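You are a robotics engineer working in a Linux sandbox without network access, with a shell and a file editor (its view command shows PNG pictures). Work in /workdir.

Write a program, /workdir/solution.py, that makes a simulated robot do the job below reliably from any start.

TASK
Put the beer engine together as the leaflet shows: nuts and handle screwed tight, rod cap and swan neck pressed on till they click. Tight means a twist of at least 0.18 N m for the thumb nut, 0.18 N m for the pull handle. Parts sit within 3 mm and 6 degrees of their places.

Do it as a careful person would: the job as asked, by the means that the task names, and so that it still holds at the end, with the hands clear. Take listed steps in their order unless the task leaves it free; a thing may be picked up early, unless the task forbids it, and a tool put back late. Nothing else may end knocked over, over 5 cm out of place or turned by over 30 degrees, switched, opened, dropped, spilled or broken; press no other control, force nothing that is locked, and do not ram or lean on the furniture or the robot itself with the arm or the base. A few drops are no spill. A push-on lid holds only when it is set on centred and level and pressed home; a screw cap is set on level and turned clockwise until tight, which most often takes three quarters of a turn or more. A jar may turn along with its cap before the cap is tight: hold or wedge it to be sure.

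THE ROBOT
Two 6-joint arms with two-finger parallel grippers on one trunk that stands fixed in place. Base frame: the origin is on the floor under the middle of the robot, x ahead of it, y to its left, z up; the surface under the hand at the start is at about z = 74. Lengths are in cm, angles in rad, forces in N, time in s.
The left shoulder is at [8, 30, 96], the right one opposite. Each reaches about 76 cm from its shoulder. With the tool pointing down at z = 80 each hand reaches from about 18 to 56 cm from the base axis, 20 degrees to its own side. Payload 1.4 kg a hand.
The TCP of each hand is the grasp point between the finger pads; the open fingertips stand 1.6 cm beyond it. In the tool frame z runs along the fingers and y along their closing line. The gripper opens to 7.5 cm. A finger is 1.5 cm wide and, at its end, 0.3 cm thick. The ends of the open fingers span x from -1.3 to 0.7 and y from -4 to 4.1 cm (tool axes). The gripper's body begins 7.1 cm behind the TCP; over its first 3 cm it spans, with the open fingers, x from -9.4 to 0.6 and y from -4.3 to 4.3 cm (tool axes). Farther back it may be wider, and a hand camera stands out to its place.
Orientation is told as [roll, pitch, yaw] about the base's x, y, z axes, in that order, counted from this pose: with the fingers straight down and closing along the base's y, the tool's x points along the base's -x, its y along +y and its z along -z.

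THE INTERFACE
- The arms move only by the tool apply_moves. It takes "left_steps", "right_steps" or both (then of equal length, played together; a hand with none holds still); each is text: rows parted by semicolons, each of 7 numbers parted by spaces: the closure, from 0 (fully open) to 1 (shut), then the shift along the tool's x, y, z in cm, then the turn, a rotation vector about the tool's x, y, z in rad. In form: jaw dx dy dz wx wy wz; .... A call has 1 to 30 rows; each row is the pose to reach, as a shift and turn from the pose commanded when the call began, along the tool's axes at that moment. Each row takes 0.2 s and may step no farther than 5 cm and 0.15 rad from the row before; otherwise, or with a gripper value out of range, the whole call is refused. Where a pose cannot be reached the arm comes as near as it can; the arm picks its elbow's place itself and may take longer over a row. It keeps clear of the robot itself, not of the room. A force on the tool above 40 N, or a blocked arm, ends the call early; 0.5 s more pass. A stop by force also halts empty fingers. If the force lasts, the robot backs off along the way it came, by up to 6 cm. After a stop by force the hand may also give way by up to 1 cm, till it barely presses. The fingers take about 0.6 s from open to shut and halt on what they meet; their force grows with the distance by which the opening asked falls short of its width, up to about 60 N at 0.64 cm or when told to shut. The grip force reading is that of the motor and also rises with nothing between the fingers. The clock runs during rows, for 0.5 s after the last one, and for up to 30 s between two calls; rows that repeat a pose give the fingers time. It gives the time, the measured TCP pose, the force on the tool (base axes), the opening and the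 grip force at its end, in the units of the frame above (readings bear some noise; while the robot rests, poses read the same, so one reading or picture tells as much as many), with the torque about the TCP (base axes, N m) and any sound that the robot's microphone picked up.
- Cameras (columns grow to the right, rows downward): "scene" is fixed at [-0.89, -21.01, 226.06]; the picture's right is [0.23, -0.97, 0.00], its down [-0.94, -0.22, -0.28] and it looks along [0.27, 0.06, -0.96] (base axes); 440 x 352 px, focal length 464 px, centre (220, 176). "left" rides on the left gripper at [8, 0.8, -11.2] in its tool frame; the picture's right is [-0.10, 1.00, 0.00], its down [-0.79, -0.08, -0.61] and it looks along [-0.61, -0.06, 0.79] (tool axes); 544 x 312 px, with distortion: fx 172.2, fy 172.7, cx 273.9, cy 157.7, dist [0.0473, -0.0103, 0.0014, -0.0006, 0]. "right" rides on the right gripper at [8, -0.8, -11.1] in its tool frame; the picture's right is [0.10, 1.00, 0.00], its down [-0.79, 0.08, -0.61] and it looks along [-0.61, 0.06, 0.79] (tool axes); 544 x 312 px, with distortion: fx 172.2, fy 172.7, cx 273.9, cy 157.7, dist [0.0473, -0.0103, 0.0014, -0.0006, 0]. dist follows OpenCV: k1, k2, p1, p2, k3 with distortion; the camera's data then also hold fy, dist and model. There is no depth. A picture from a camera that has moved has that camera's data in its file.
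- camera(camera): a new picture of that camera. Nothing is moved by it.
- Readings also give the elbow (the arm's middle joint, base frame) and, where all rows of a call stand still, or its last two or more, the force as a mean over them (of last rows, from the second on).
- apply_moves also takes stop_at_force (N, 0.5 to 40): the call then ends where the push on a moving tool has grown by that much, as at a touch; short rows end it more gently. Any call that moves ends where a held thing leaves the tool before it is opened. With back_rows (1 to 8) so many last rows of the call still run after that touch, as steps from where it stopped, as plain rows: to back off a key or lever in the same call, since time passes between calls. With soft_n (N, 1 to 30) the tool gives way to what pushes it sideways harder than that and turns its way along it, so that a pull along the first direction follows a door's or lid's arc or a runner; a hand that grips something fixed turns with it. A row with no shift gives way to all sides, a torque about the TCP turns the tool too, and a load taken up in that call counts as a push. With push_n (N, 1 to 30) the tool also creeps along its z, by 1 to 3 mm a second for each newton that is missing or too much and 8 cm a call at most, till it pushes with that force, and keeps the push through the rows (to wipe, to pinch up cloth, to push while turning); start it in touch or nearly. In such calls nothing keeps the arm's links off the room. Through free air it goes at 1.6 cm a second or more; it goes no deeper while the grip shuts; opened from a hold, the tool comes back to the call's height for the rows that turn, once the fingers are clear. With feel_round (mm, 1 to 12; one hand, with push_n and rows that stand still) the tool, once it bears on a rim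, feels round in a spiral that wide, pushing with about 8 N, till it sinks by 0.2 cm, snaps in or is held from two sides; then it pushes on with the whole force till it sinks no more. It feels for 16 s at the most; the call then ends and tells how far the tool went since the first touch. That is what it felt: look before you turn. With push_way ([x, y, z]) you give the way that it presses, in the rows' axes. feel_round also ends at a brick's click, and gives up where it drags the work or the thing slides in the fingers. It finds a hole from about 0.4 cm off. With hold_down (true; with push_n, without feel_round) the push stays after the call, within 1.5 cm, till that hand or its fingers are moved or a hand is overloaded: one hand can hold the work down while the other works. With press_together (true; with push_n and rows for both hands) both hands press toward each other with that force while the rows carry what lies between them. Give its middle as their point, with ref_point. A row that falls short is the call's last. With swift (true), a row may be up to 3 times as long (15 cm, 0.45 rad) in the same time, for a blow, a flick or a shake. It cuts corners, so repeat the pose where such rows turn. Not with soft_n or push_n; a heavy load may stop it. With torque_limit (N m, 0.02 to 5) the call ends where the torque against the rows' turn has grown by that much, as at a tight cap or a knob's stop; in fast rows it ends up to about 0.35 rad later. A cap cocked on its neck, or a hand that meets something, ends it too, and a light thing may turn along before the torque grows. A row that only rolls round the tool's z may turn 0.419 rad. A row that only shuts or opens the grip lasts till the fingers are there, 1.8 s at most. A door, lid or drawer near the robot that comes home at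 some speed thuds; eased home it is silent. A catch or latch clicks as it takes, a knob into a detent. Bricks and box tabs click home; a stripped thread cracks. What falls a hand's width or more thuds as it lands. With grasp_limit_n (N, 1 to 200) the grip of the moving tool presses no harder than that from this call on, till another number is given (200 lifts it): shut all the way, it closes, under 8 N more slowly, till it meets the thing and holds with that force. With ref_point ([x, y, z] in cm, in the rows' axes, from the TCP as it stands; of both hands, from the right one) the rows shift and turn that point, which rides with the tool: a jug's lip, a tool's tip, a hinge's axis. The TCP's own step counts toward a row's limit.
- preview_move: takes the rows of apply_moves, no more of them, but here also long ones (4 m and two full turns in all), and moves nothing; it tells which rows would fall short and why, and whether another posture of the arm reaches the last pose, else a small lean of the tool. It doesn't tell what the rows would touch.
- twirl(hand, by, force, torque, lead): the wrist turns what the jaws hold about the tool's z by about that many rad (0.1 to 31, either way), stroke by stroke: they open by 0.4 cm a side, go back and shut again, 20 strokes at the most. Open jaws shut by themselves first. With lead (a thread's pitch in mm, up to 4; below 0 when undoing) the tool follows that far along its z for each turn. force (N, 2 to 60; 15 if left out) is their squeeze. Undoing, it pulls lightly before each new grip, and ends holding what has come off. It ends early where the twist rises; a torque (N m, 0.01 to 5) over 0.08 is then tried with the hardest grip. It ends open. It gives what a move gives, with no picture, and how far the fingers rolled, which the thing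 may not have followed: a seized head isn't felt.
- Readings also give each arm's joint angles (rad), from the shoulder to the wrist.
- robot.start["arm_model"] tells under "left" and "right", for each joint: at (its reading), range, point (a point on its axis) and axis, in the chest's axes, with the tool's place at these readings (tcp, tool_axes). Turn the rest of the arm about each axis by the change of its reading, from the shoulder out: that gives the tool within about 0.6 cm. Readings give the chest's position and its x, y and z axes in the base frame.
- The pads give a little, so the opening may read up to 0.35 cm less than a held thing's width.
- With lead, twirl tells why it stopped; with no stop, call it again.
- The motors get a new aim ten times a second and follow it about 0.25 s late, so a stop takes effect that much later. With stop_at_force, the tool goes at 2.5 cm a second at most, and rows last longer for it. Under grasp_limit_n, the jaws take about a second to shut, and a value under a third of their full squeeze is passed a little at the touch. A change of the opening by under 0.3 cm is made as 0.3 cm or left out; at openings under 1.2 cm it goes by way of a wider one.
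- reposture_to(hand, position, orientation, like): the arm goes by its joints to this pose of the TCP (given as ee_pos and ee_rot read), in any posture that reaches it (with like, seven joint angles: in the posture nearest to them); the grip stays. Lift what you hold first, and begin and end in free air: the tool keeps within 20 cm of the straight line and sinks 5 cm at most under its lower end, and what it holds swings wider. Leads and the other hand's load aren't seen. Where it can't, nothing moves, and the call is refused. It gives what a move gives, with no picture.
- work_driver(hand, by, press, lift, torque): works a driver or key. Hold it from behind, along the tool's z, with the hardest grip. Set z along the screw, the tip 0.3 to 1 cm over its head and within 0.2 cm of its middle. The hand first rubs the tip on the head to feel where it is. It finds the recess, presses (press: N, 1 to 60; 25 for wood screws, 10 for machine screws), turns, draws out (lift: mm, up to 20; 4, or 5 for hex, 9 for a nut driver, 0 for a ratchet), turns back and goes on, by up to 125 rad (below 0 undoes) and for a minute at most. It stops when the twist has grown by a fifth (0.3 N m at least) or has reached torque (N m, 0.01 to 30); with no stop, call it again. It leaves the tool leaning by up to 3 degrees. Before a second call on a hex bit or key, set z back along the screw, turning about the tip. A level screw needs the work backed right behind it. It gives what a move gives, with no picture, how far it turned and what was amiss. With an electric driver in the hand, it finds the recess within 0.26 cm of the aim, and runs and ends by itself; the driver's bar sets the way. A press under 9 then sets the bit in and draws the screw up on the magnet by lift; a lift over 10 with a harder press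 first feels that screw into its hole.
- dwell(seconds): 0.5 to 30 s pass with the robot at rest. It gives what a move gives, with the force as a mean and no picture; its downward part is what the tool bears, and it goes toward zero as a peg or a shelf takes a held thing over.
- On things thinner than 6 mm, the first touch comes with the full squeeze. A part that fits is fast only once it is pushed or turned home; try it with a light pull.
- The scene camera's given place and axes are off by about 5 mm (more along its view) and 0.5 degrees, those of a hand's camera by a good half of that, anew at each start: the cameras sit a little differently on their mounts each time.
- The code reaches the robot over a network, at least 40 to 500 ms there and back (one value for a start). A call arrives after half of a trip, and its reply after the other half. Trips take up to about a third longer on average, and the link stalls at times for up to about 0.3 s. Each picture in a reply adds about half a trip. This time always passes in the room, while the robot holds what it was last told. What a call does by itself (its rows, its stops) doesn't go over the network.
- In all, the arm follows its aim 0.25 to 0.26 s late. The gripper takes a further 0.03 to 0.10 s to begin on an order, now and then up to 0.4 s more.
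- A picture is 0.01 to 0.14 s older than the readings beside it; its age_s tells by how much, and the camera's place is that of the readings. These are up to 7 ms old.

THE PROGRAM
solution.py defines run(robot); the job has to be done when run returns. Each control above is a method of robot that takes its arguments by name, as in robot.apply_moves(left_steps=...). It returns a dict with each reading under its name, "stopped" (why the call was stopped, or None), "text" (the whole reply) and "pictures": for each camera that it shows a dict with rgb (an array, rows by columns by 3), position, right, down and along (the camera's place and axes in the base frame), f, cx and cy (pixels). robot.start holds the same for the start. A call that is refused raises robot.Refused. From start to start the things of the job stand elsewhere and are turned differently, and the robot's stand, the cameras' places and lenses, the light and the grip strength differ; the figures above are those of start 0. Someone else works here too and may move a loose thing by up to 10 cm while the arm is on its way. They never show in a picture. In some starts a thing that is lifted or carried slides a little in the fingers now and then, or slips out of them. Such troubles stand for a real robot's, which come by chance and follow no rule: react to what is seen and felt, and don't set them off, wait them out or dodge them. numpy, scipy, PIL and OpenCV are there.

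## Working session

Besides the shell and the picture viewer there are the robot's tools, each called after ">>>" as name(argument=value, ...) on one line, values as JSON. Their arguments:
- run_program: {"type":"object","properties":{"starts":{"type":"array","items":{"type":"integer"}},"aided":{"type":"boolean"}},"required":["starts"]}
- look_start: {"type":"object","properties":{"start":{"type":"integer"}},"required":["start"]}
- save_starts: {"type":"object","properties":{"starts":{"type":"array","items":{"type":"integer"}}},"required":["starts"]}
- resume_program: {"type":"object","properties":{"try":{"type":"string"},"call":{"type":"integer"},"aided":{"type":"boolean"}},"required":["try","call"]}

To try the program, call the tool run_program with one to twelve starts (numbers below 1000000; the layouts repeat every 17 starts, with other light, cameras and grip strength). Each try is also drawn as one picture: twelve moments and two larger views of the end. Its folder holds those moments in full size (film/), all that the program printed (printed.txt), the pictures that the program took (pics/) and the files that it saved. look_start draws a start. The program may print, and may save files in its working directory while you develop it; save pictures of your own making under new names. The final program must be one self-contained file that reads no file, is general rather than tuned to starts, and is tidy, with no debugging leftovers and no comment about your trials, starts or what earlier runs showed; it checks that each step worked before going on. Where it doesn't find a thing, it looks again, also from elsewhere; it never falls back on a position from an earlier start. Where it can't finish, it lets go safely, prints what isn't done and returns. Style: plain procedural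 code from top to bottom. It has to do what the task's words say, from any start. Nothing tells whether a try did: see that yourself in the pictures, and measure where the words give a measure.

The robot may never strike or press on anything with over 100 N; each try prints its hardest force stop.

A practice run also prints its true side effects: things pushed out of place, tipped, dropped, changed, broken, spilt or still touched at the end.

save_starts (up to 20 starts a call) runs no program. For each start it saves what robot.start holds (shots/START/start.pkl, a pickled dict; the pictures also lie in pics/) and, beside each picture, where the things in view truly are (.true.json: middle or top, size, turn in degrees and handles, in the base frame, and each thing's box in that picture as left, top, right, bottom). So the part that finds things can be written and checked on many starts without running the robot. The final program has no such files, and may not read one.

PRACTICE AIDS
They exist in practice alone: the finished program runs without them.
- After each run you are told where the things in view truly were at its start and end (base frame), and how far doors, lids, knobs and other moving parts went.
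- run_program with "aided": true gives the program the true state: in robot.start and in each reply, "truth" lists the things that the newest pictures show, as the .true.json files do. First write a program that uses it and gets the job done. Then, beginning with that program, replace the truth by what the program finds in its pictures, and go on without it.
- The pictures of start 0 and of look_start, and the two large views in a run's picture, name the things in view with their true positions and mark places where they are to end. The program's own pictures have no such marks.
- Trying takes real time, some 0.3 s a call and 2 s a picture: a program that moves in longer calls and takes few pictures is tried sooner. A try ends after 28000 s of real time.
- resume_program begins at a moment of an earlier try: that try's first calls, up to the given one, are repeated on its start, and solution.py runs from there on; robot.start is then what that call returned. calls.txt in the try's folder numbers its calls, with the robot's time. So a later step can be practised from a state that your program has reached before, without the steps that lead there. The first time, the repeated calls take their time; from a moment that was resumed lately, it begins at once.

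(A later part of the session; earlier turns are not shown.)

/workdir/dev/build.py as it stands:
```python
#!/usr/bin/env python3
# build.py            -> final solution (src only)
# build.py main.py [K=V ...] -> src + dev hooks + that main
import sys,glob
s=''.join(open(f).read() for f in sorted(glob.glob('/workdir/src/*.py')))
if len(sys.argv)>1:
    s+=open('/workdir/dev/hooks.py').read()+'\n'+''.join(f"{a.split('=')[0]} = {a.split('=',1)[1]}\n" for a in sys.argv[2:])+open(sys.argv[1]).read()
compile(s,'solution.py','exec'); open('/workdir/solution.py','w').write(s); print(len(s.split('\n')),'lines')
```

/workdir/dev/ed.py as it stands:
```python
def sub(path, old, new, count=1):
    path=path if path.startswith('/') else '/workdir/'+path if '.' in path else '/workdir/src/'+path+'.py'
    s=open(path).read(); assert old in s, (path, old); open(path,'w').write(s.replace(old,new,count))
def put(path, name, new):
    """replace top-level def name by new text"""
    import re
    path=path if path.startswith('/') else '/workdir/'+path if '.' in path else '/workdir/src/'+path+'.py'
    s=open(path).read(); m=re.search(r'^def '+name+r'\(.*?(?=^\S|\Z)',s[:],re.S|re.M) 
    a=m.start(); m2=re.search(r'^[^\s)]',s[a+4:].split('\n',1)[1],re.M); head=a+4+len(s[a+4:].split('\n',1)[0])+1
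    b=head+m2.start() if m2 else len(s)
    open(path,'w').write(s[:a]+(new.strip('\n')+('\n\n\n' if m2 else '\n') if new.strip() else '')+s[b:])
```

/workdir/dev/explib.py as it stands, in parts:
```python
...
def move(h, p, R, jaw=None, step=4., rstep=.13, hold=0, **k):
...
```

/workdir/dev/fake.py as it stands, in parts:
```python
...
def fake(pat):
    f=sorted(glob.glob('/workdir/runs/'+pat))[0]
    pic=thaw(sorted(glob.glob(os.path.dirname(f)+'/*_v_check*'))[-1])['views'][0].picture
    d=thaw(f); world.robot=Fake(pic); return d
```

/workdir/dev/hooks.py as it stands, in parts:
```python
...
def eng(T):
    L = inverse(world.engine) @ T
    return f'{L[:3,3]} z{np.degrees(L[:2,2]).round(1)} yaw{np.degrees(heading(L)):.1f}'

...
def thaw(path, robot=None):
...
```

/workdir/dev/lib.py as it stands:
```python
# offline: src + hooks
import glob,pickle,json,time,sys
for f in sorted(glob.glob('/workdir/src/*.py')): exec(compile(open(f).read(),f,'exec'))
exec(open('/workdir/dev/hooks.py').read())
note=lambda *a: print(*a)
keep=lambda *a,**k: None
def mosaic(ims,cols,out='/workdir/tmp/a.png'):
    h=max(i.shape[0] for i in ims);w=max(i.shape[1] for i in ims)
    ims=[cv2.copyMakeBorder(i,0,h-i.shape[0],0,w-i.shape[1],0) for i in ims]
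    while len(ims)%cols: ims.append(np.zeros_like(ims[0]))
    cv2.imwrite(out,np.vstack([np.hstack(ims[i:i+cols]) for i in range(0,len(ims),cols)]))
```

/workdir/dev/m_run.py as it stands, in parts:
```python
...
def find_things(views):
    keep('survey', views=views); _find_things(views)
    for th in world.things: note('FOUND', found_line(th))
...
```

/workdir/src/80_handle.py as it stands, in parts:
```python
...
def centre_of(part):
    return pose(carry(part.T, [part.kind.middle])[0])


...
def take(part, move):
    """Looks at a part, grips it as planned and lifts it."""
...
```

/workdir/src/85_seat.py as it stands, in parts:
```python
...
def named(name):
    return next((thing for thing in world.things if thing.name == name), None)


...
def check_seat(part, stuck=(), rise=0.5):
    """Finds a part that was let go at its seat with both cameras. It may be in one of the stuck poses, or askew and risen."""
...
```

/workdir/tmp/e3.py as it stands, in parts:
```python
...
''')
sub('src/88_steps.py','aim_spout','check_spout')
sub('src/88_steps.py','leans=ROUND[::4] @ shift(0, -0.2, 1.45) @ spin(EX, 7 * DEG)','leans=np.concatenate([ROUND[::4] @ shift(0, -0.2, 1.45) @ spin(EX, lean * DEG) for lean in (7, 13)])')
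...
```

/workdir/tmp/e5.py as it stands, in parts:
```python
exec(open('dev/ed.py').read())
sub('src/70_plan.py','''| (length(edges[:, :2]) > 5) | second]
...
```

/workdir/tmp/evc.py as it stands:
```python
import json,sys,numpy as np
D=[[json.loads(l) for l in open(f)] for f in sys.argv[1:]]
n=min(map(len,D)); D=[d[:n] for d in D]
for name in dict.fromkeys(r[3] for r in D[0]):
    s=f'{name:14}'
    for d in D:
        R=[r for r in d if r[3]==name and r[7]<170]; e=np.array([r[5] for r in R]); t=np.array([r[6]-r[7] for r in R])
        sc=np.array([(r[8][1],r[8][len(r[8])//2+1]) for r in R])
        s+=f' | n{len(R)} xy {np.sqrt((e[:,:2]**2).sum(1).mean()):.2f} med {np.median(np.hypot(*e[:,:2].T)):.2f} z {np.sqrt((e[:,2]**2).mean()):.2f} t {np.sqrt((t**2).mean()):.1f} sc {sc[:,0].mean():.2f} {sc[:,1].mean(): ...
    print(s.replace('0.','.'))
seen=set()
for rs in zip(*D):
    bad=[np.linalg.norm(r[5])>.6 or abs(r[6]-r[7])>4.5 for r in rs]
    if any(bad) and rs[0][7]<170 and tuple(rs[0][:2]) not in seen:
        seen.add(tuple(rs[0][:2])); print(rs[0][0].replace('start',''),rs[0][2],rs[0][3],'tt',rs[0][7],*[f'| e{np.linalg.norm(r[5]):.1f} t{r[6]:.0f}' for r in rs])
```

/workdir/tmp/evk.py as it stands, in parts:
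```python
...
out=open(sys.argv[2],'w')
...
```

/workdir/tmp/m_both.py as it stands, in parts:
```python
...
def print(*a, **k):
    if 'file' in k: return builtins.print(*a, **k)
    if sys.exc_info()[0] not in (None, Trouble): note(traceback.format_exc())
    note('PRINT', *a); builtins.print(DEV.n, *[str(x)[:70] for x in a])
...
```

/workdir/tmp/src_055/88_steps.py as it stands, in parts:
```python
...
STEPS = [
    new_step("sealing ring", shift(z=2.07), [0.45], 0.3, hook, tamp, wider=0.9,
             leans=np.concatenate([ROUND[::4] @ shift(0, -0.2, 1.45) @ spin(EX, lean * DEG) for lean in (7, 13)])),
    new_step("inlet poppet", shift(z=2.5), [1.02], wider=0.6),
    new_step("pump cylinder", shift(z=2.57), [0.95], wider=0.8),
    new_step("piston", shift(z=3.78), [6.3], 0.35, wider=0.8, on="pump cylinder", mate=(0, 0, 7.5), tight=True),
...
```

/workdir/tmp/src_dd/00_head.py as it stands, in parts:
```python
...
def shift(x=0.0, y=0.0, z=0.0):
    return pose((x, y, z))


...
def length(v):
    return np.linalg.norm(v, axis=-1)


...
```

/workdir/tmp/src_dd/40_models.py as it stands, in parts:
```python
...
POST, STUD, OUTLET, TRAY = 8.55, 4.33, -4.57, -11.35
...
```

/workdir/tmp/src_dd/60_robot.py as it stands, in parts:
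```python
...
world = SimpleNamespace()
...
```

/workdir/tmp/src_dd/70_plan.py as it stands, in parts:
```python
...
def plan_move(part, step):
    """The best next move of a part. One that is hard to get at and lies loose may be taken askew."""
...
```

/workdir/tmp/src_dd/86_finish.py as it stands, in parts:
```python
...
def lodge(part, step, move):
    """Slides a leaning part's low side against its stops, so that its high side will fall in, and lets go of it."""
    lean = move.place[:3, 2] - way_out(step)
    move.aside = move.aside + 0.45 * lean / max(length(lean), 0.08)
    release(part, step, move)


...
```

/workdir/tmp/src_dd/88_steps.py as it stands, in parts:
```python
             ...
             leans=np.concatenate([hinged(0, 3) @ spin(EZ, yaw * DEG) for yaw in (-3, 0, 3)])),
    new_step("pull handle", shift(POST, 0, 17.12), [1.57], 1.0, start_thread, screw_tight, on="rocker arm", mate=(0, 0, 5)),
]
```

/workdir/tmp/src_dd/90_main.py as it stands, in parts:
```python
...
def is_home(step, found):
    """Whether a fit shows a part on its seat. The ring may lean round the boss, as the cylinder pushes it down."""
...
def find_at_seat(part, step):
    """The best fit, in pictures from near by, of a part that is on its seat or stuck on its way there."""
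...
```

```bash
cd /workdir && cat src/60_robot.py
```

```text
# ---------------------------------------------------------------- the robot

STIFFNESS = np.array([350, 330, 300, 12, 12, 12])
# Under a push, the links bend by this share of the joints' give, which the readings do not show.
FLEX = np.array([0.3, 0.3, 0.5, 0.065, 0.1, 0.05])
world = SimpleNamespace()


class Trouble(Exception):
    """A step did not go as planned."""


# The numerical searches raise the other two where they are left with nothing to choose from.
MISHAPS = (Trouble, ValueError, IndexError)


def new_arm(side, start):
    """An arm's record. Its true joints are the read ones plus offsets, and its true base is the stand."""
    read = read_pose(start, side)
    told = inverse(read) @ prepare(start["pictures"][side]).T
    return SimpleNamespace(side=side, read=read, home=read, aim=read, lag=np.zeros(6), jaw=0.0, width=OPEN, load=None,
                           synced=9, bearing=0, bent=0, way_back=None, told=told, mount=told, offsets=np.zeros(6),
                           base=np.eye(4), stand=np.eye(4), balls=hand_balls(told))


def read_pose(reply, side):
    return pose(reply[side + "_ee_pos"], Rotation.from_euler("xyz", reply[side + "_ee_rot"]).as_matrix() @ DOWN)


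def other(arm):
    return world.arms[arm.side == "left"]


def angles(arm, T):
    """The true joint angles that put the tool at true poses."""
    return joints(arm.side, inverse(arm.stand) @ T)


def tool_at(arm, q):
    return arm.stand @ links(arm.side, q)[-1]


def now(arm):
    """The true pose of the tool."""
    return tool_at(arm, joints(arm.side, arm.read) + arm.offsets - arm.bent)


def slack(arm, q):
    """How far true joint angles are from the ends of their ranges; negative out of reach. A stretched elbow counts less."""
    q = q - arm.offsets
    return np.nan_to_num(np.minimum((q - LOWEST) * (1, 1, 0.45, 1, 1, 1), HIGHEST - q).min(-1), nan=-1)


def miss(A, B):
    """The shift and turn, in base axes, that take the pose A to B."""
    return np.r_[B[:3, 3] - A[:3, 3], Rotation.from_matrix(B[:3, :3] @ A[:3, :3].T).as_rotvec()]


def call(name, **arguments):
    try:
        reply = getattr(world.robot, name)(**arguments)
    except world.robot.Refused as refusal:
        raise Trouble(f"the robot refused: {refusal}")
    for sound in re.findall("snap|click|pop", reply.get("text", "").partition("heard:")[2]):
        world.clicked = sound != "pop"
    for arm in world.arms:
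        if arm.side + "_ee_pos" in reply:
            arm.read, arm.width = read_pose(reply, arm.side), reply[arm.side + "_width"]
            arm.force, arm.torque = np.array(reply[arm.side + "_force"]), np.array(reply[arm.side + "_torque"])
    return reply


def play_rows(arm, aims, jaws=None, **options):
    """Runs the commanded pose through the aims, and the jaws through their closures if given; gives the last reply."""
    chain = np.concatenate([arm.aim[None], aims])
    steps = untwist(inverse(chain[:-1]) @ chain[1:])
    counts = np.maximum(length(steps[:, :3]) / 4.9, length(steps[:, 3:]) / 0.147).astype(int) + 1
    aims = np.concatenate([between(A, B, np.arange(1, n + 1) / n) for A, B, n in zip(chain, chain[1:], counts)])
    jaws = np.repeat(np.broadcast_to(arm.jaw if jaws is None else jaws, len(counts)), counts)
    for batch in np.array_split(np.arange(len(aims)), (len(aims) + 29) // 30):
        rows = np.column_stack([jaws[batch], untwist(inverse(arm.aim) @ aims[batch])])
        text = "; ".join(" ".join(f"{v:.5f}" for v in row) for row in rows)
        reply = call("apply_moves", **{arm.side + "_steps": text}, **options)
        arm.aim, arm.jaw = aims[batch[-1]], jaws[batch[-1]]
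        if reply["stopped"] or "out of reach" in reply["text"] or gave_out(arm):
            arm.aim, arm.lag, arm.synced, arm.bearing, arm.bent = arm.read, np.zeros(6), 0, 0, 0
            if reply["stopped"] and not ("torque_limit" in options and "torque" in reply["stopped"]):
                raise Trouble(f"the {arm.side} arm {reply['stopped']}")
            break
    return reply


def wind_up(arm, q, force):
    """How far the soft joints must be told beyond their angles to give a force at the tool."""
    frames = links(arm.side, q)
    axes = np.stack([frame[:, :3, :3] @ axis for frame, axis in zip(frames, JOINT_AXES)], 1)
    levers = (frames[-1][:, None, :3, 3] - np.stack([frame[:, :3, 3] for frame in frames[:-1]], 1)) / 100
    return np.sum(axes * np.cross(levers, np.reshape(force, (-1, 1, 3))), -1) / STIFFNESS


def gave_out(arm):
    """Whether the hand is turned far from its aim with no force to explain it. The robot has then dropped that aim."""
    return length(miss(arm.aim, arm.read)[3:]) > 0.3 + length(wind_up(arm, joints(arm.side, arm.read[None]), arm.force)[0])


def softness(arm, way):
    """How far the joints let the tool fall short for each newton that it pushes along the way, and the most they stand."""
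    q = angles(arm, now(arm))[None]
    give = wind_up(arm, q, way)
    return (tool_at(arm, q + give) - tool_at(arm, q))[0, :3, 3] @ way, 0.37 / np.abs(give).max()


def send(arm, poses, force=(0, 0, 0), **options):
    """Runs the tool through true poses, a row for each, bearing on what it touches with the force."""
    q = angles(arm, np.reshape(poses, (-1, 4, 4))) - arm.offsets
    if np.isnan(q).any():
        raise Trouble(f"the {arm.side} arm cannot reach")
    bent = FLEX * wind_up(arm, q, force)
    q += bent + wind_up(arm, q, force + (arm.load.kind.weight if arm.load else 0) * EZ)
    arm.bearing, arm.bent = length(np.reshape(force, (-1, 3))[-1]), bent[-1]
    aims = links(arm.side, q)[-1]
    return play_rows(arm, pose(aims[:, :3, 3] + arm.lag[:3], turn(arm.lag[3:]) @ aims[:, :3, :3]), **options)


def resync(arm):
    """With the tool at rest in free air, learns anew where the robot was told to go after a stop."""
    if arm.synced < 4:
        arm.synced += 1
        arm.aim = between(arm.aim, arm.read, 1 / arm.synced)


def straight(A, B, step):
    """Poses on the straight way from A to B, at most the step apart."""
    way = miss(A, B)
    n = int(max(length(way[:3]), 15 * length(way[3:])) / step) + 1
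    return between(A, B, np.arange(1, n + 1) / n)


def glide(arm, T, step=1.5, **options):
    return send(arm, straight(now(arm), T, step), **options)


def learn_lag(arm, T, gain):
    """Notes by how much the tool came to rest off the pose, to make up for it in the moves that follow."""
    most = np.repeat([1.2, 0.04], 3)
    arm.lag = np.clip(arm.lag + gain * miss(now(arm), T), -most, most)


def settle(arm, T, within=0.06, rounds=2):
    """Takes up the joints' friction and sag until the readings put the tool at the pose."""
    for _ in range(rounds):
        error = miss(now(arm), T)
        if length(error[:3]) < within and length(error[3:]) < within / 8:
            break
        learn_lag(arm, T, 0.7)
        send(arm, T)


def set_jaws(arm, width, **options):
    arm.jaw = float(np.clip(1 - width / OPEN, 0, 1))
    return play_rows(arm, arm.aim[None], **options)


def arm_body(arm, T=None):
    """The solids of a hand and of its arm, with the tool at T or where it stands."""
    T = now(arm) if T is None else T
    limbs = [s for c, r in zip(*limb_balls(arm, angles(arm, T))) for s in disc(r, -0.8 * r, 0.8 * r, BLACK, pose(c))]
    return [(shape([], unseen=hand_solids(arm.width, arm.told)), T), (shape([], unseen=limbs), np.eye(4))]


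def look(arm, picture=None):
    """A new picture of the hand's camera, at its calibrated place."""
    view = prepare(picture or call("camera", camera=arm.side)["pictures"][arm.side])
    arm.read = view.read = view.T @ inverse(arm.told)
    view.arm, view.tool = arm, now(arm)
    view.T = view.tool @ arm.mount
    view.hands = arm_body(arm)[:1] + arm_body(other(arm))
    return view
```

```bash
cd /workdir && python3 - <<'E'
import json,numpy as np,re,glob
np.set_printoptions(precision=2,suppress=True)
R=[json.loads(l) for l in open('/workdir/tmp/evk.txt')]
for k in range(14):
    r=[x for x in R if x[2]==k and x[4]]; o=np.array([x[6] for x in r]); t=np.array([x[7] for x in r]); s=np.array([x[8] for x in r])
    print(k,r[0][3][-6:],len(r),np.median(o,0),o.std(0),'zrange',o[:,2].min(),o[:,2].max(),'tilt',np.abs(t).max(0),'minscore',np.sort(s)[:2])
z=[]
for run in sorted(glob.glob('runs/05[245]_*')):
    L=[l for l in open(run+'/log.txt') if 'CHECK pull' in l]
    if L: z.append(float(re.search(r'handle \[(.*?)\]',L[-1])[1].split()[2]))
print(np.sort(z))
E
python3 dev/lg.py 55:71 1065 1176 | cut -c1-140; python3 dev/lg.py 55:82 1080 1232 | cut -c1-140 | grep -v " m \["; python3 dev/lg.py 55:83 1103 1155 | cut -c1-140
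```

```text
0 g ring 49 [-0.01  0.    0.01] [0.04 0.03 0.16] zrange -0.25 1.07 tilt [0.7 1. ] minscore [0.21 0.26]
1 poppet 48 [ 0.    0.   -0.05] [0.02 0.02 0.07] zrange -0.08 0.23 tilt [0.6 0.7] minscore [0.3  0.31]
2 linder 48 [0.01 0.02 0.03] [0.06 0.04 0.04] zrange -0.05 0.13 tilt [1.6 0.6] minscore [0.33 0.34]
3 piston 48 [-0.01  0.11  0.07] [0.06 0.06 0.02] zrange -0.01 0.14 tilt [1.2 0.6] minscore [0.44 0.44]
4 r head 48 [-0.02  0.04  0.08] [0.03 0.04 0.02] zrange 0.02 0.12 tilt [1.3 0.7] minscore [0.41 0.43]
5 mb nut 48 [0.   0.01 0.14] [0.02 0.02 0.04] zrange 0.05 0.25 tilt [0.3 0.3] minscore [0.24 0.24]
6 mb nut 46 [-0.01  0.    0.03] [0.02 0.02 0.02] zrange 0.0 0.08 tilt [0.4 0.6] minscore [0.33 0.36]
7 d bush 46 [0.01 0.01 0.07] [0.02 0.02 0.06] zrange -0.25 0.25 tilt [0.3 0.3] minscore [0.19 0.25]
8 er arm 46 [0.01 0.04 0.06] [0.07 0.05 0.03] zrange -0.03 0.11 tilt [1.  1.9] minscore [0.34 0.36]
9 od cap 46 [0.01 0.02 0.02] [0.03 0.03 0.04] zrange -0.08 0.09 tilt [0.3 0.2] minscore [0.26 0.31]
10 ot pin 45 [-0.01 -0.01  0.05] [0.02 0.02 0.06] zrange -0.03 0.24 tilt [0.6 0.7] minscore [0.25 0.26]
11 atcher 42 [ 0.01 -0.05  0.05] [0.05 0.07 0.05] zrange -0.14 0.15 tilt [1.  2.6] minscore [0.39 0.39]
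12 n neck 32 [-0.01  0.06 -0.04] [0.09 0.09 0.06] zrange -0.17 0.04 tilt [2.7 2. ] minscore [0.31 0.31]
13 p clip 33 [0.01 0.03 0.07] [0.06 0.08 0.1 ] zrange -0.26 0.26 tilt [1.3 4. ] minscore [0.21 0.33]
[17.08 17.08 17.12 17.14 17.16 17.2  17.21 17.21 17.23 17.25 17.25 17.27
 17.28 17.28 17.28 17.29 17.29 17.31 17.31 17.32 17.32 17.32 17.32 17.32
 17.33 17.34 17.35 17.35 17.36 17.36 17.36 17.41]
== 055_start71
1065 CHECK swan neck [-4.54 .05 10.69] z[-.2 -.3] yaw-2.1 sc [.43 .] e-t [.27 .29 -.11] tt 0 z [84.8, 101.3]
1065 STEP 13 pump clip (465, 240)
1065 PLAN pump clip right score .20 final True width 6.86 tilt 60 az -0 G [-. -2.75 4.39]
1076 load .46 [122] e-t [-.07 .14 .12] tt 0 z [76.3, 84.8]
1080 load .44 [122] e-t [.86 -.07 -.06] tt 0 z [94.1, 102.5]
1082 INHAND pump clip [.06 -.04 -.14] [.5 1.2 .2]
1082 m [8.22 -.82 20.04] z[-.3 1.5] yaw-.3 sc [.32 .44 .34 .46 .32 .37] e-t [.4 .18 -.05] tt 0 z [94.1, 102.5] 
1085 m [8.52 -.35 18.91] z[-.4 1.3] yaw0.9 sc [.38 .42 .36 .45 .31 .38] e-t [.35 .16 -.08] tt 1 z [92.9, 101.4] 
1088 m [8.47 .18 19.02] z[-.2 -.9] yaw2.0 sc [.38 .43 .38 .46 .38 .39] e-t [.42 .18 .01] tt 2 z [92.9, 101.5] 
1091 m [8.62 .17 18.79] z[-.2 -.5] yaw2.3 sc [.39 .44 .38 .46 .42 .38] e-t [.44 .33 -.02] tt 1 z [92.7, 101.2] 
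1095 m [8.43 .12 17.76] z[-.3 -.6] yaw3.4 sc [.42 .4 .42 .45 .43 .33] e-t [.49 .41 .05] tt 1 z [91.7, 100.2] 
1098 m [8.6 .06 17.43] z[-.1 -.4] yaw-.3 sc [.45 .39 .36 .46 .33 .42] e-t [.44 .37 .02] tt 1 z [91.3, 99.9] 
1105 m [8.45 .51 17.1] z[.1 -2.8] yaw0.2 sc [.45 .4 .33 .45 .3 .36] e-t [.51 .3 .05] tt 2 z [90.9, 99.5] 
1108 m [8.42 .18 17.4] z[-.1 -.7] yaw-.2 sc [.48 .4 .39 .46 .34 .35] e-t [.54 .35 .08] tt 2 z [91.2, 99.8] 
1108 PRINT pump clip: the pump clip has turned in the hand
1111 load .44 [122] e-t [.56 .21 .08] tt 2 z [94.9, 103.6]
1114 load .43 [122] e-t [.85 -.16 -.04] tt 0 z [93.9, 102.3]
1116 INHAND pump clip [.04 -.07 -.19] [1.4 1.1 .9]
1116 m [8.24 -.87 19.8] z[-.5 2.] yaw-1.3 sc [.34 .43 .34 .45 .35 .33] e-t [.39 .08 -.08] tt 0 z [93.9, 102.3] 
1119 m [8.58 -.39 18.92] z[-.7 1.1] yaw0.3 sc [.4 .42 .34 .45 .26 .33] e-t [.29 .13 -.07] tt 2 z [92.9, 101.4] 
1122 m [8.44 -.12 18.94] z[-.1 .6] yaw1.5 sc [.39 .4 .38 .43 .33 .32] e-t [.33 .2 -.06] tt 2 z [92.8, 101.5] 
1125 m [8.8 .16 18.87] z[-.1 .1] yaw-1.3 sc [.39 .4 .4 .44 .29 .3] e-t [.37 .09 -.04] tt 3 z [92.7, 101.4] 
1129 m [8.69 .01 17.92] z[.3 -1.7] yaw-2.8 sc [.42 .38 .39 .44 .42 .28] e-t [.3 .09 -.01] tt 3 z [91.7, 100.5] 
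1133 m [8.46 -.19 17.4] z[.1 .1] yaw-.6 sc [.39 .38 .37 .44 .39 .35] e-t [.22 .01 -.01] tt 2 z [91.3, 99.9] 
1136 m [8.51 -.04 17.2] z[-.1 .1] yaw-.3 sc [.4 .38 .45 .45 .31 .36] e-t [.28 .07 -.] tt 2 z [91.1, 99.7] 
1141 m [8.43 .54 17.26] z[.6 -2.2] yaw-.4 sc [.42 .38 .4 .45 .34 .27] e-t [.29 -.01 .02] tt 3 z [91.0, 99.8] 
1144 m [8.46 -. 17.23] z[-.3 1.] yaw0.1 sc [.38 .37 .41 .44 .4 .36] e-t [.28 .02 .04] tt 1 z [91.2, 99.7] 
1147 m [8.41 .14 17.23] z[-.2 .7] yaw0.5 sc [.37 .38 .42 .45 .42 .35] e-t [.2 -.04 .03] tt 2 z [91.1, 99.7] 
1153 m [8.33 .41 17.22] z[.3 -.7] yaw2.8 sc [.39 .37 .4 .46 .48 .35] e-t [.27 .07 .] tt 3 z [91.0, 99.8] 
1156 m [8.53 .12 17.49] z[.2 .] yaw1.4 sc [.4 .35 .43 .45 .4 .3] e-t [.33 .1 -.02] tt 2 z [91.4, 100.0] 
1159 m [8.68 -.17 17.33] z[.1 .3] yaw-1.6 sc [.41 .36 .39 .45 .38 .32] e-t [.26 .1 .03] tt 2 z [91.2, 99.9] 
1167 m [8.74 -.02 15.96] z[-.2 -.4] yaw-.9 sc [.41 .41 .32 .45 .34 .18] e-t [.36 .05 -.05] tt 4 z [89.9, 98.6] 
1171 m [8.59 -.15 15.93] z[-.4 .5] yaw2.9 sc [.42 .41 .36 .45 .41 .2] e-t [.4 .16 -.17] tt 4 z [89.9, 98.6] 
1171 SEATED pump clip .02 [8.59 -.15 15.93] z[-.4 .5] yaw2.9
1176 CHECK pump clip [8.5 .02 15.96] z[-.3 -.5] yaw-1.4 sc [.39 .48] e-t [.39 .3 -.15] tt 5 z [89.9, 98.7]
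1176 STEP 14 pull handle (465, 257)
1176 PLAN pull handle right score .56 final True width 3.64 tilt 70 az 55 G [-1.11 . 13.7]
== 055_start82
1080 CHECK swan neck [-4.58 .17 10.78] z[.4 -.2] yaw4.6 sc [.49 .] e-t [.3 .3 .01] tt 0 z [84.8, 101.3]
1080 STEP 13 pump clip (400, 254)
1080 PLAN pump clip right score .04 final False width 6.86 tilt 65 az -30 G [-. -2.78 4.8]
1090 PRINT pump clip: the hand shut to .7 cm on the pump clip
1130 AGAIN pump clip [73.3 -33.1 77.9] tilt 0 yaw 29 merit .45 sure True err [. -.2 -.3] tt 0 yaw 29.0 placed False
1130 PLAN pump clip right score .14 final False width .34 tilt 70 az 60 G [-2.71 -3.02 6.6]
1142 load .48 [155] e-t [-.07 -.11 -.08] tt 1 z [75.9, 84.5]
1148 PLAN pump clip right score .34 final False width .34 tilt 10 az 100 G [2.3 -3.02 5.85]
1161 load .48 [174] e-t [.16 .08 -.09] tt 0 z [76.1, 84.6]
1167 PLAN pump clip left score .65 final True width .34 tilt 70 az -86 G [-2.33 -3.02 6.35]
1180 load .46 [129] e-t [.23 .23 .17] tt 1 z [75.7, 84.3]
1183 load .46 [129] e-t [.21 .93 .26] tt 2 z [93.7, 102.4]
1185 INHAND pump clip [-.22 .01 .57] [-.5 -2.6 -.1]
1186 load .46 [129] e-t [.19 .95 .09] tt 2 z [93.7, 102.4]
1190 OUTSIDE pump clip [.57 .1 -.06] [.4 .51] [array([31., -8., 24.]), array([19., -23., 22.])] e-t [.28 .28 .04] tt 2 z [93.8, 102.4]
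1192 INHAND pump clip [-.22 -. .63] [-.5 -2.7 -.2]
1227 SEATED pump clip .08 [8.69 .09 16.13] z[-.8 -3.6] yaw2.0
1232 CHECK pump clip [8.7 -.05 15.95] z[-.7 -.3] yaw-.4 sc [.3 .48] e-t [.35 .29 -.16] tt 5 z [89.9, 98.7]
1232 STEP 14 pull handle (400, 295)
1232 PLAN pull handle right score .57 final True width 3.64 tilt 70 az 55 G [-1.11 . 13.7]
== 055_start83
1103 CHECK swan neck [-4.35 -.22 10.75] z[-2.2 .1] yaw0.4 sc [.26 .48] e-t [-.17 .14 -.16] tt 0 z [84.8, 101.3]
1103 STEP 13 pump clip (460, 269)
1103 PLAN pump clip right score .20 final True width 6.86 tilt 60 az -0 G [-. -2.75 4.39]
1112 PRINT pump clip: the hand shut to .34 cm on the pump clip
1145 engine seen left None
1145 engine seen left None
1145 engine seen left None
1145 engine seen left None
1145 engine seen left None
1145 engine seen left None
1151 AGAIN pump clip [42.6 -65.2 78.1] tilt 0 yaw -177 merit .26 sure True err [-.2 -1. -.1] tt 0 yaw -175.0 placed False
1151 PLAN pump clip right score .21 final True width 6.86 tilt 60 az -0 G [-. -2.75 4.39]
```

```bash
cd /workdir && python3 - <<'E'
exec(open('dev/ed.py').read())
sub('88_steps','shift(POST, 0, 17.12), [1.57], 1.0,','shift(POST, 0, 17.2), [1.49], 0.92,')
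E
grep -n "survey" dev/m_run.py | head; cat > tmp/evf.py <<'E'
import glob,pickle,json,time,sys
for f in sorted(glob.glob(sys.argv[1]+'/*.py')): exec(compile(open(f).read(),f,'exec'))
exec(open('/workdir/dev/hooks.py').read())
note=snap=keep=lambda *a,**k: None
look_closer=lambda *a: None
for run in sorted(glob.glob('runs/055_*'))[int(sys.argv[2])::2]:
    old=[(t.name,centre_of(t)[:3,3] if t.kind else t.T[:3,3],t.T[2,2],t.merit) for t in (thaw(glob.glob(run+'/ck/*before_0.pkl')[0]) and world.things)]
    d=thaw(glob.glob(run+'/ck/*_survey.pkl')[0]); world.things=[]; t0=time.time()
    find_things(d['views']); out=[]
    for t in world.things:
        c=centre_of(t)[:3,3] if t.kind else t.T[:3,3]
        o=min([o for o in old if o[0]==t.name] or [('',c+99,0,0)],key=lambda o:length(o[1]-c))
        if length(o[1]-c)>.6 or abs(o[2]-t.T[2,2])>.2 or not t.sure: out.append(f"{t.name[-6:]} d{length(o[1]-c):.1f} z{o[2]:.0f}/{t.T[2,2]:.0f} m{t.merit:.2f} {'SURE' if t.sure else '?'}")
    print(run[-2:],len(old),len(world.things),f'{time.time()-t0:.0f}s',' | '.join(out),flush=True)
E
export OMP_NUM_THREADS=1; timeout 570 python3 tmp/evf.py src 0 > tmp/o0.txt 2>&1 & timeout 570 python3 tmp/evf.py src 1 > tmp/o1.txt 2>&1; wait; cat tmp/o0.txt tmp/o1.txt
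```

```text
16:    keep('survey', views=views); _find_things(views)
24:    elif len(views) < 16: keep('resurvey', views=views, part=part)
69 19 19 66s poppet d0.1 z1/1 m0.72 ?
72 19 19 68s poppet d0.0 z1/1 m0.60 ?
74 19 19 68s poppet d0.0 z1/1 m0.52 ?
77 19 19 68s poppet d0.6 z1/1 m0.59 ?
81 19 19 70s poppet d0.8 z1/1 m0.48 ?
83 19 19 75s r head d0.3 z1/1 m0.58 ? | d bush d0.0 z1/1 m0.22 ? | poppet d0.0 z1/1 m0.57 ? | linder d0.4 z1/1 m0.21 ?
71 19 19 67s poppet d0.0 z1/1 m0.49 ?
73 19 19 68s poppet d0.4 z1/1 m0.74 ?
76 19 19 68s poppet d0.3 z1/1 m0.55 ? | linder d0.6 z1/1 m0.22 ?
78 19 19 68s poppet d0.4 z1/1 m0.65 ?
82 19 19 70s poppet d0.0 z1/1 m0.48 ?
84 19 19 75s r head d0.4 z1/1 m0.52 ? | poppet d0.6 z1/1 m0.46 ?
```

```bash
cd /workdir && head -12 dev/fake.py; OMP_NUM_THREADS=1 timeout 500 python3 dev/fake.py 2>&1 | tail -4 | cut -c1-200; python3 dev/build.py dev/m_run.py RESUME=None LAST=14; cp -r src tmp/src_056; python3 -m pyflakes solution.py 2>/dev/null | head -5; df -h /workdir | tail -1
```

```text
# smoke-test robot: goes where it is told, shows a stale picture.  fake(ckpt) -> dict
exec(open("/workdir/dev/lib.py").read())
snap=keep=lambda *a,**k: None
note=lambda *a: print(*a) if not str(a[0]).startswith('  .') else None
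class Fake:
    class Refused(Exception): pass
    def __init__(s,pic): s.pic=pic; s.T={a.side:a.aim for a in world.arms}; s.w={a.side:a.width for a in world.arms}; s.least=0
    def apply_moves(s,**k):
        for side in s.T:
            if side+'_steps' in k:
                r=np.array(k[side+'_steps'].split(';')[-1].split(),float); s.T[side]=s.T[side]@twist(r[1:]); s.w[side]=max(7.5*(1-r[0]),s.least)
        out=dict(stopped=None,text='',t=0)
2820 lines
/dev/vda        252G   35G   47G  43% /
```

```bash
cd /workdir && sed -n 12,40p dev/fake.py; cat > tmp/f2.py <<'E'
exec(open("/workdir/dev/fake.py").read())
d=fake(glob.glob('runs/055_start71/ck/0949_v_measure*')[0]); part=d['part']; step=STEPS[11]; step.support=None; world.robot.least=5.5
a=part.move.aside.copy(); lodge(part,step,part.move); print(world.engine[:3,:3].T@(part.move.aside-a))
f=find_at_seat(part,step); print(eng(f.T),is_home(step,f))
d=fake(glob.glob('runs/055_start71/ck/0909_v_sight*')[0]); part=d['part']; world.robot.least=5.5; part.doubts=9
m=plan_move(part,step); take(part,m); print('taken')
step=STEPS[14]; part=named('pull handle'); f=find_at_seat(part,step); check_seat(part,step.stuck,.2)
E
OMP_NUM_THREADS=1 python3 tmp/f2.py 2>&1 | cut -c1-120 | tail
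```

```text
        out=dict(stopped=None,text='',t=0)
        for side,T in s.T.items():
            out.update({side+'_ee_pos':T[:3,3],side+'_ee_rot':Rotation.from_matrix(T[:3,:3]@DOWN.T).as_euler('xyz'),side+'_width':s.w[side],side+'_force':[0,0,0],side+'_torque':[0,0,0],side+'_finger_force':0})
        return out
    def camera(s,camera):
        C=s.T[camera]@world.arms[camera=='right'].told
        return dict(pictures={camera:dict(s.pic,position=C[:3,3],right=C[:3,0],down=C[:3,1],along=C[:3,2])})
def fake(pat):
    f=sorted(glob.glob('/workdir/runs/'+pat))[0]
    pic=thaw(sorted(glob.glob(os.path.dirname(f)+'/*_v_check*'))[-1])['views'][0].picture
    d=thaw(f); world.robot=Fake(pic); return d
Traceback (most recent call last):
  File "/workdir/tmp/f2.py", line 2, in <module>
    d=fake(glob.glob('runs/055_start71/ck/0949_v_measure*')[0]); part=d['part']; step=STEPS[11]; step.support=None; worl
  File "<string>", line 20, in fake
IndexError: list index out of range
```

```bash
cd /workdir && sed -i -E "s#glob.glob\('runs/([^']*)'\)\[0\]#'\1'#" tmp/f2.py; OMP_NUM_THREADS=1 python3 tmp/f2.py 2>&1 | cut -c1-120 | tail
```

```text
[ 0.   -0.45 -0.04]
[-11.19   0.03   2.52] z[2.7 0.4] yaw-0.7 False
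PLAN drip catcher left score 0.45 final True width 5.6 tilt 46 az -80 G [-1.36 -0.    2.25]
sight drip catcher score 0.16 [77] x [ 0.9  1.2  0.4 -0.  -0.  -2.  -0. ] stand [-0.46 -0.61 -0.13] est-true [ 0.52  0.8
sight drip catcher score 0.05 [136] x [ 0.4  0.1  0.1  0.   0.  -0.1  0.1  0.1  0.   0.1] stand [-0.58 -0.58 -0.06] est-
sight drip catcher score 0.03 [117] x [-0.1  0.  -0.2 -0.  -0.1  0.  -0.1 -0.  -0.2 -0.1 -0.  -0.1 -0.1] stand [-0.56 -0
taken
CHECK pull handle [ 8.63 -0.01 17.23] z[-0.3  0. ] yaw0.0 scores [0.04 0.13] est-true [ 2.07 30.07 15.15] true tilt 0 ya
```

```bash
cd /workdir && wc -l solution.py && diff -r src tmp/src_056 && echo same && tail -30 solution.py
```

```text
2819 solution.py
same
wrap_fn('find_at_seat', lambda r, part, step: note('ATSEAT', part.name, eng(r.T), f'score {r.score:.2f} merit {r.merit:.2f}', truth_of(part)))
wrap_fn('find_again', lambda r, part, step: note('AGAIN', found_line(part), 'placed', part.placed))
wrap_fn('find_large', lambda r, views, name, body: note('LARGE', name, f'{r.score:.2f}', r.T[:3, 3], round(np.degrees(heading(r.T)))))
_recover = recover
def recover(part, step):
    keep('trouble', k=[s is step for s in STEPS].index(True), part=part); _recover(part, step)
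_insert = insert
def insert(part, step, move):
    k = [s is step for s in STEPS].index(True)
    keep(f'brought {k}', k=k, part=part); gap = _insert(part, step, move); note('SEATED', part.name, round(gap, 2), eng(part.T)); return gap
def run(robot):
    try:
        first = 0
        if robot.start['t'] > 0:
            d = thaw(glob.glob('/workdir/runs/' + RESUME.replace('@', os.getcwd().split('_')[-1]))[0], robot); first = d.get('k', 13)
            if 'part' in d:
                part, step = d['part'], STEPS[first]; part.sure = 'trouble' not in RESUME
                carry_out(step, part); first += 1
        else:
            keep_truth(robot.start); begin(robot)
            note('calibrated', len(world.sightings), 'engine', world.engine[:3, 3], np.degrees(heading(world.engine)), [(np.degrees(a.offsets), a.base[:3, 3]) for a in world.arms])
        for k in range(first, LAST + 1):
            keep(f'before {k}', k=k); note('STEP', k, STEPS[k].name, rss())
            carry_out(STEPS[k], next(t for t in world.things if t.name == STEPS[k].name and not t.placed))
        print('done')
    except Trouble as e:
        print('STOP', e)
    except Exception:
        note(traceback.format_exc()); builtins.print(traceback.format_exc().strip().split("\n")[-1][:150]); return
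    clear_hands()
```

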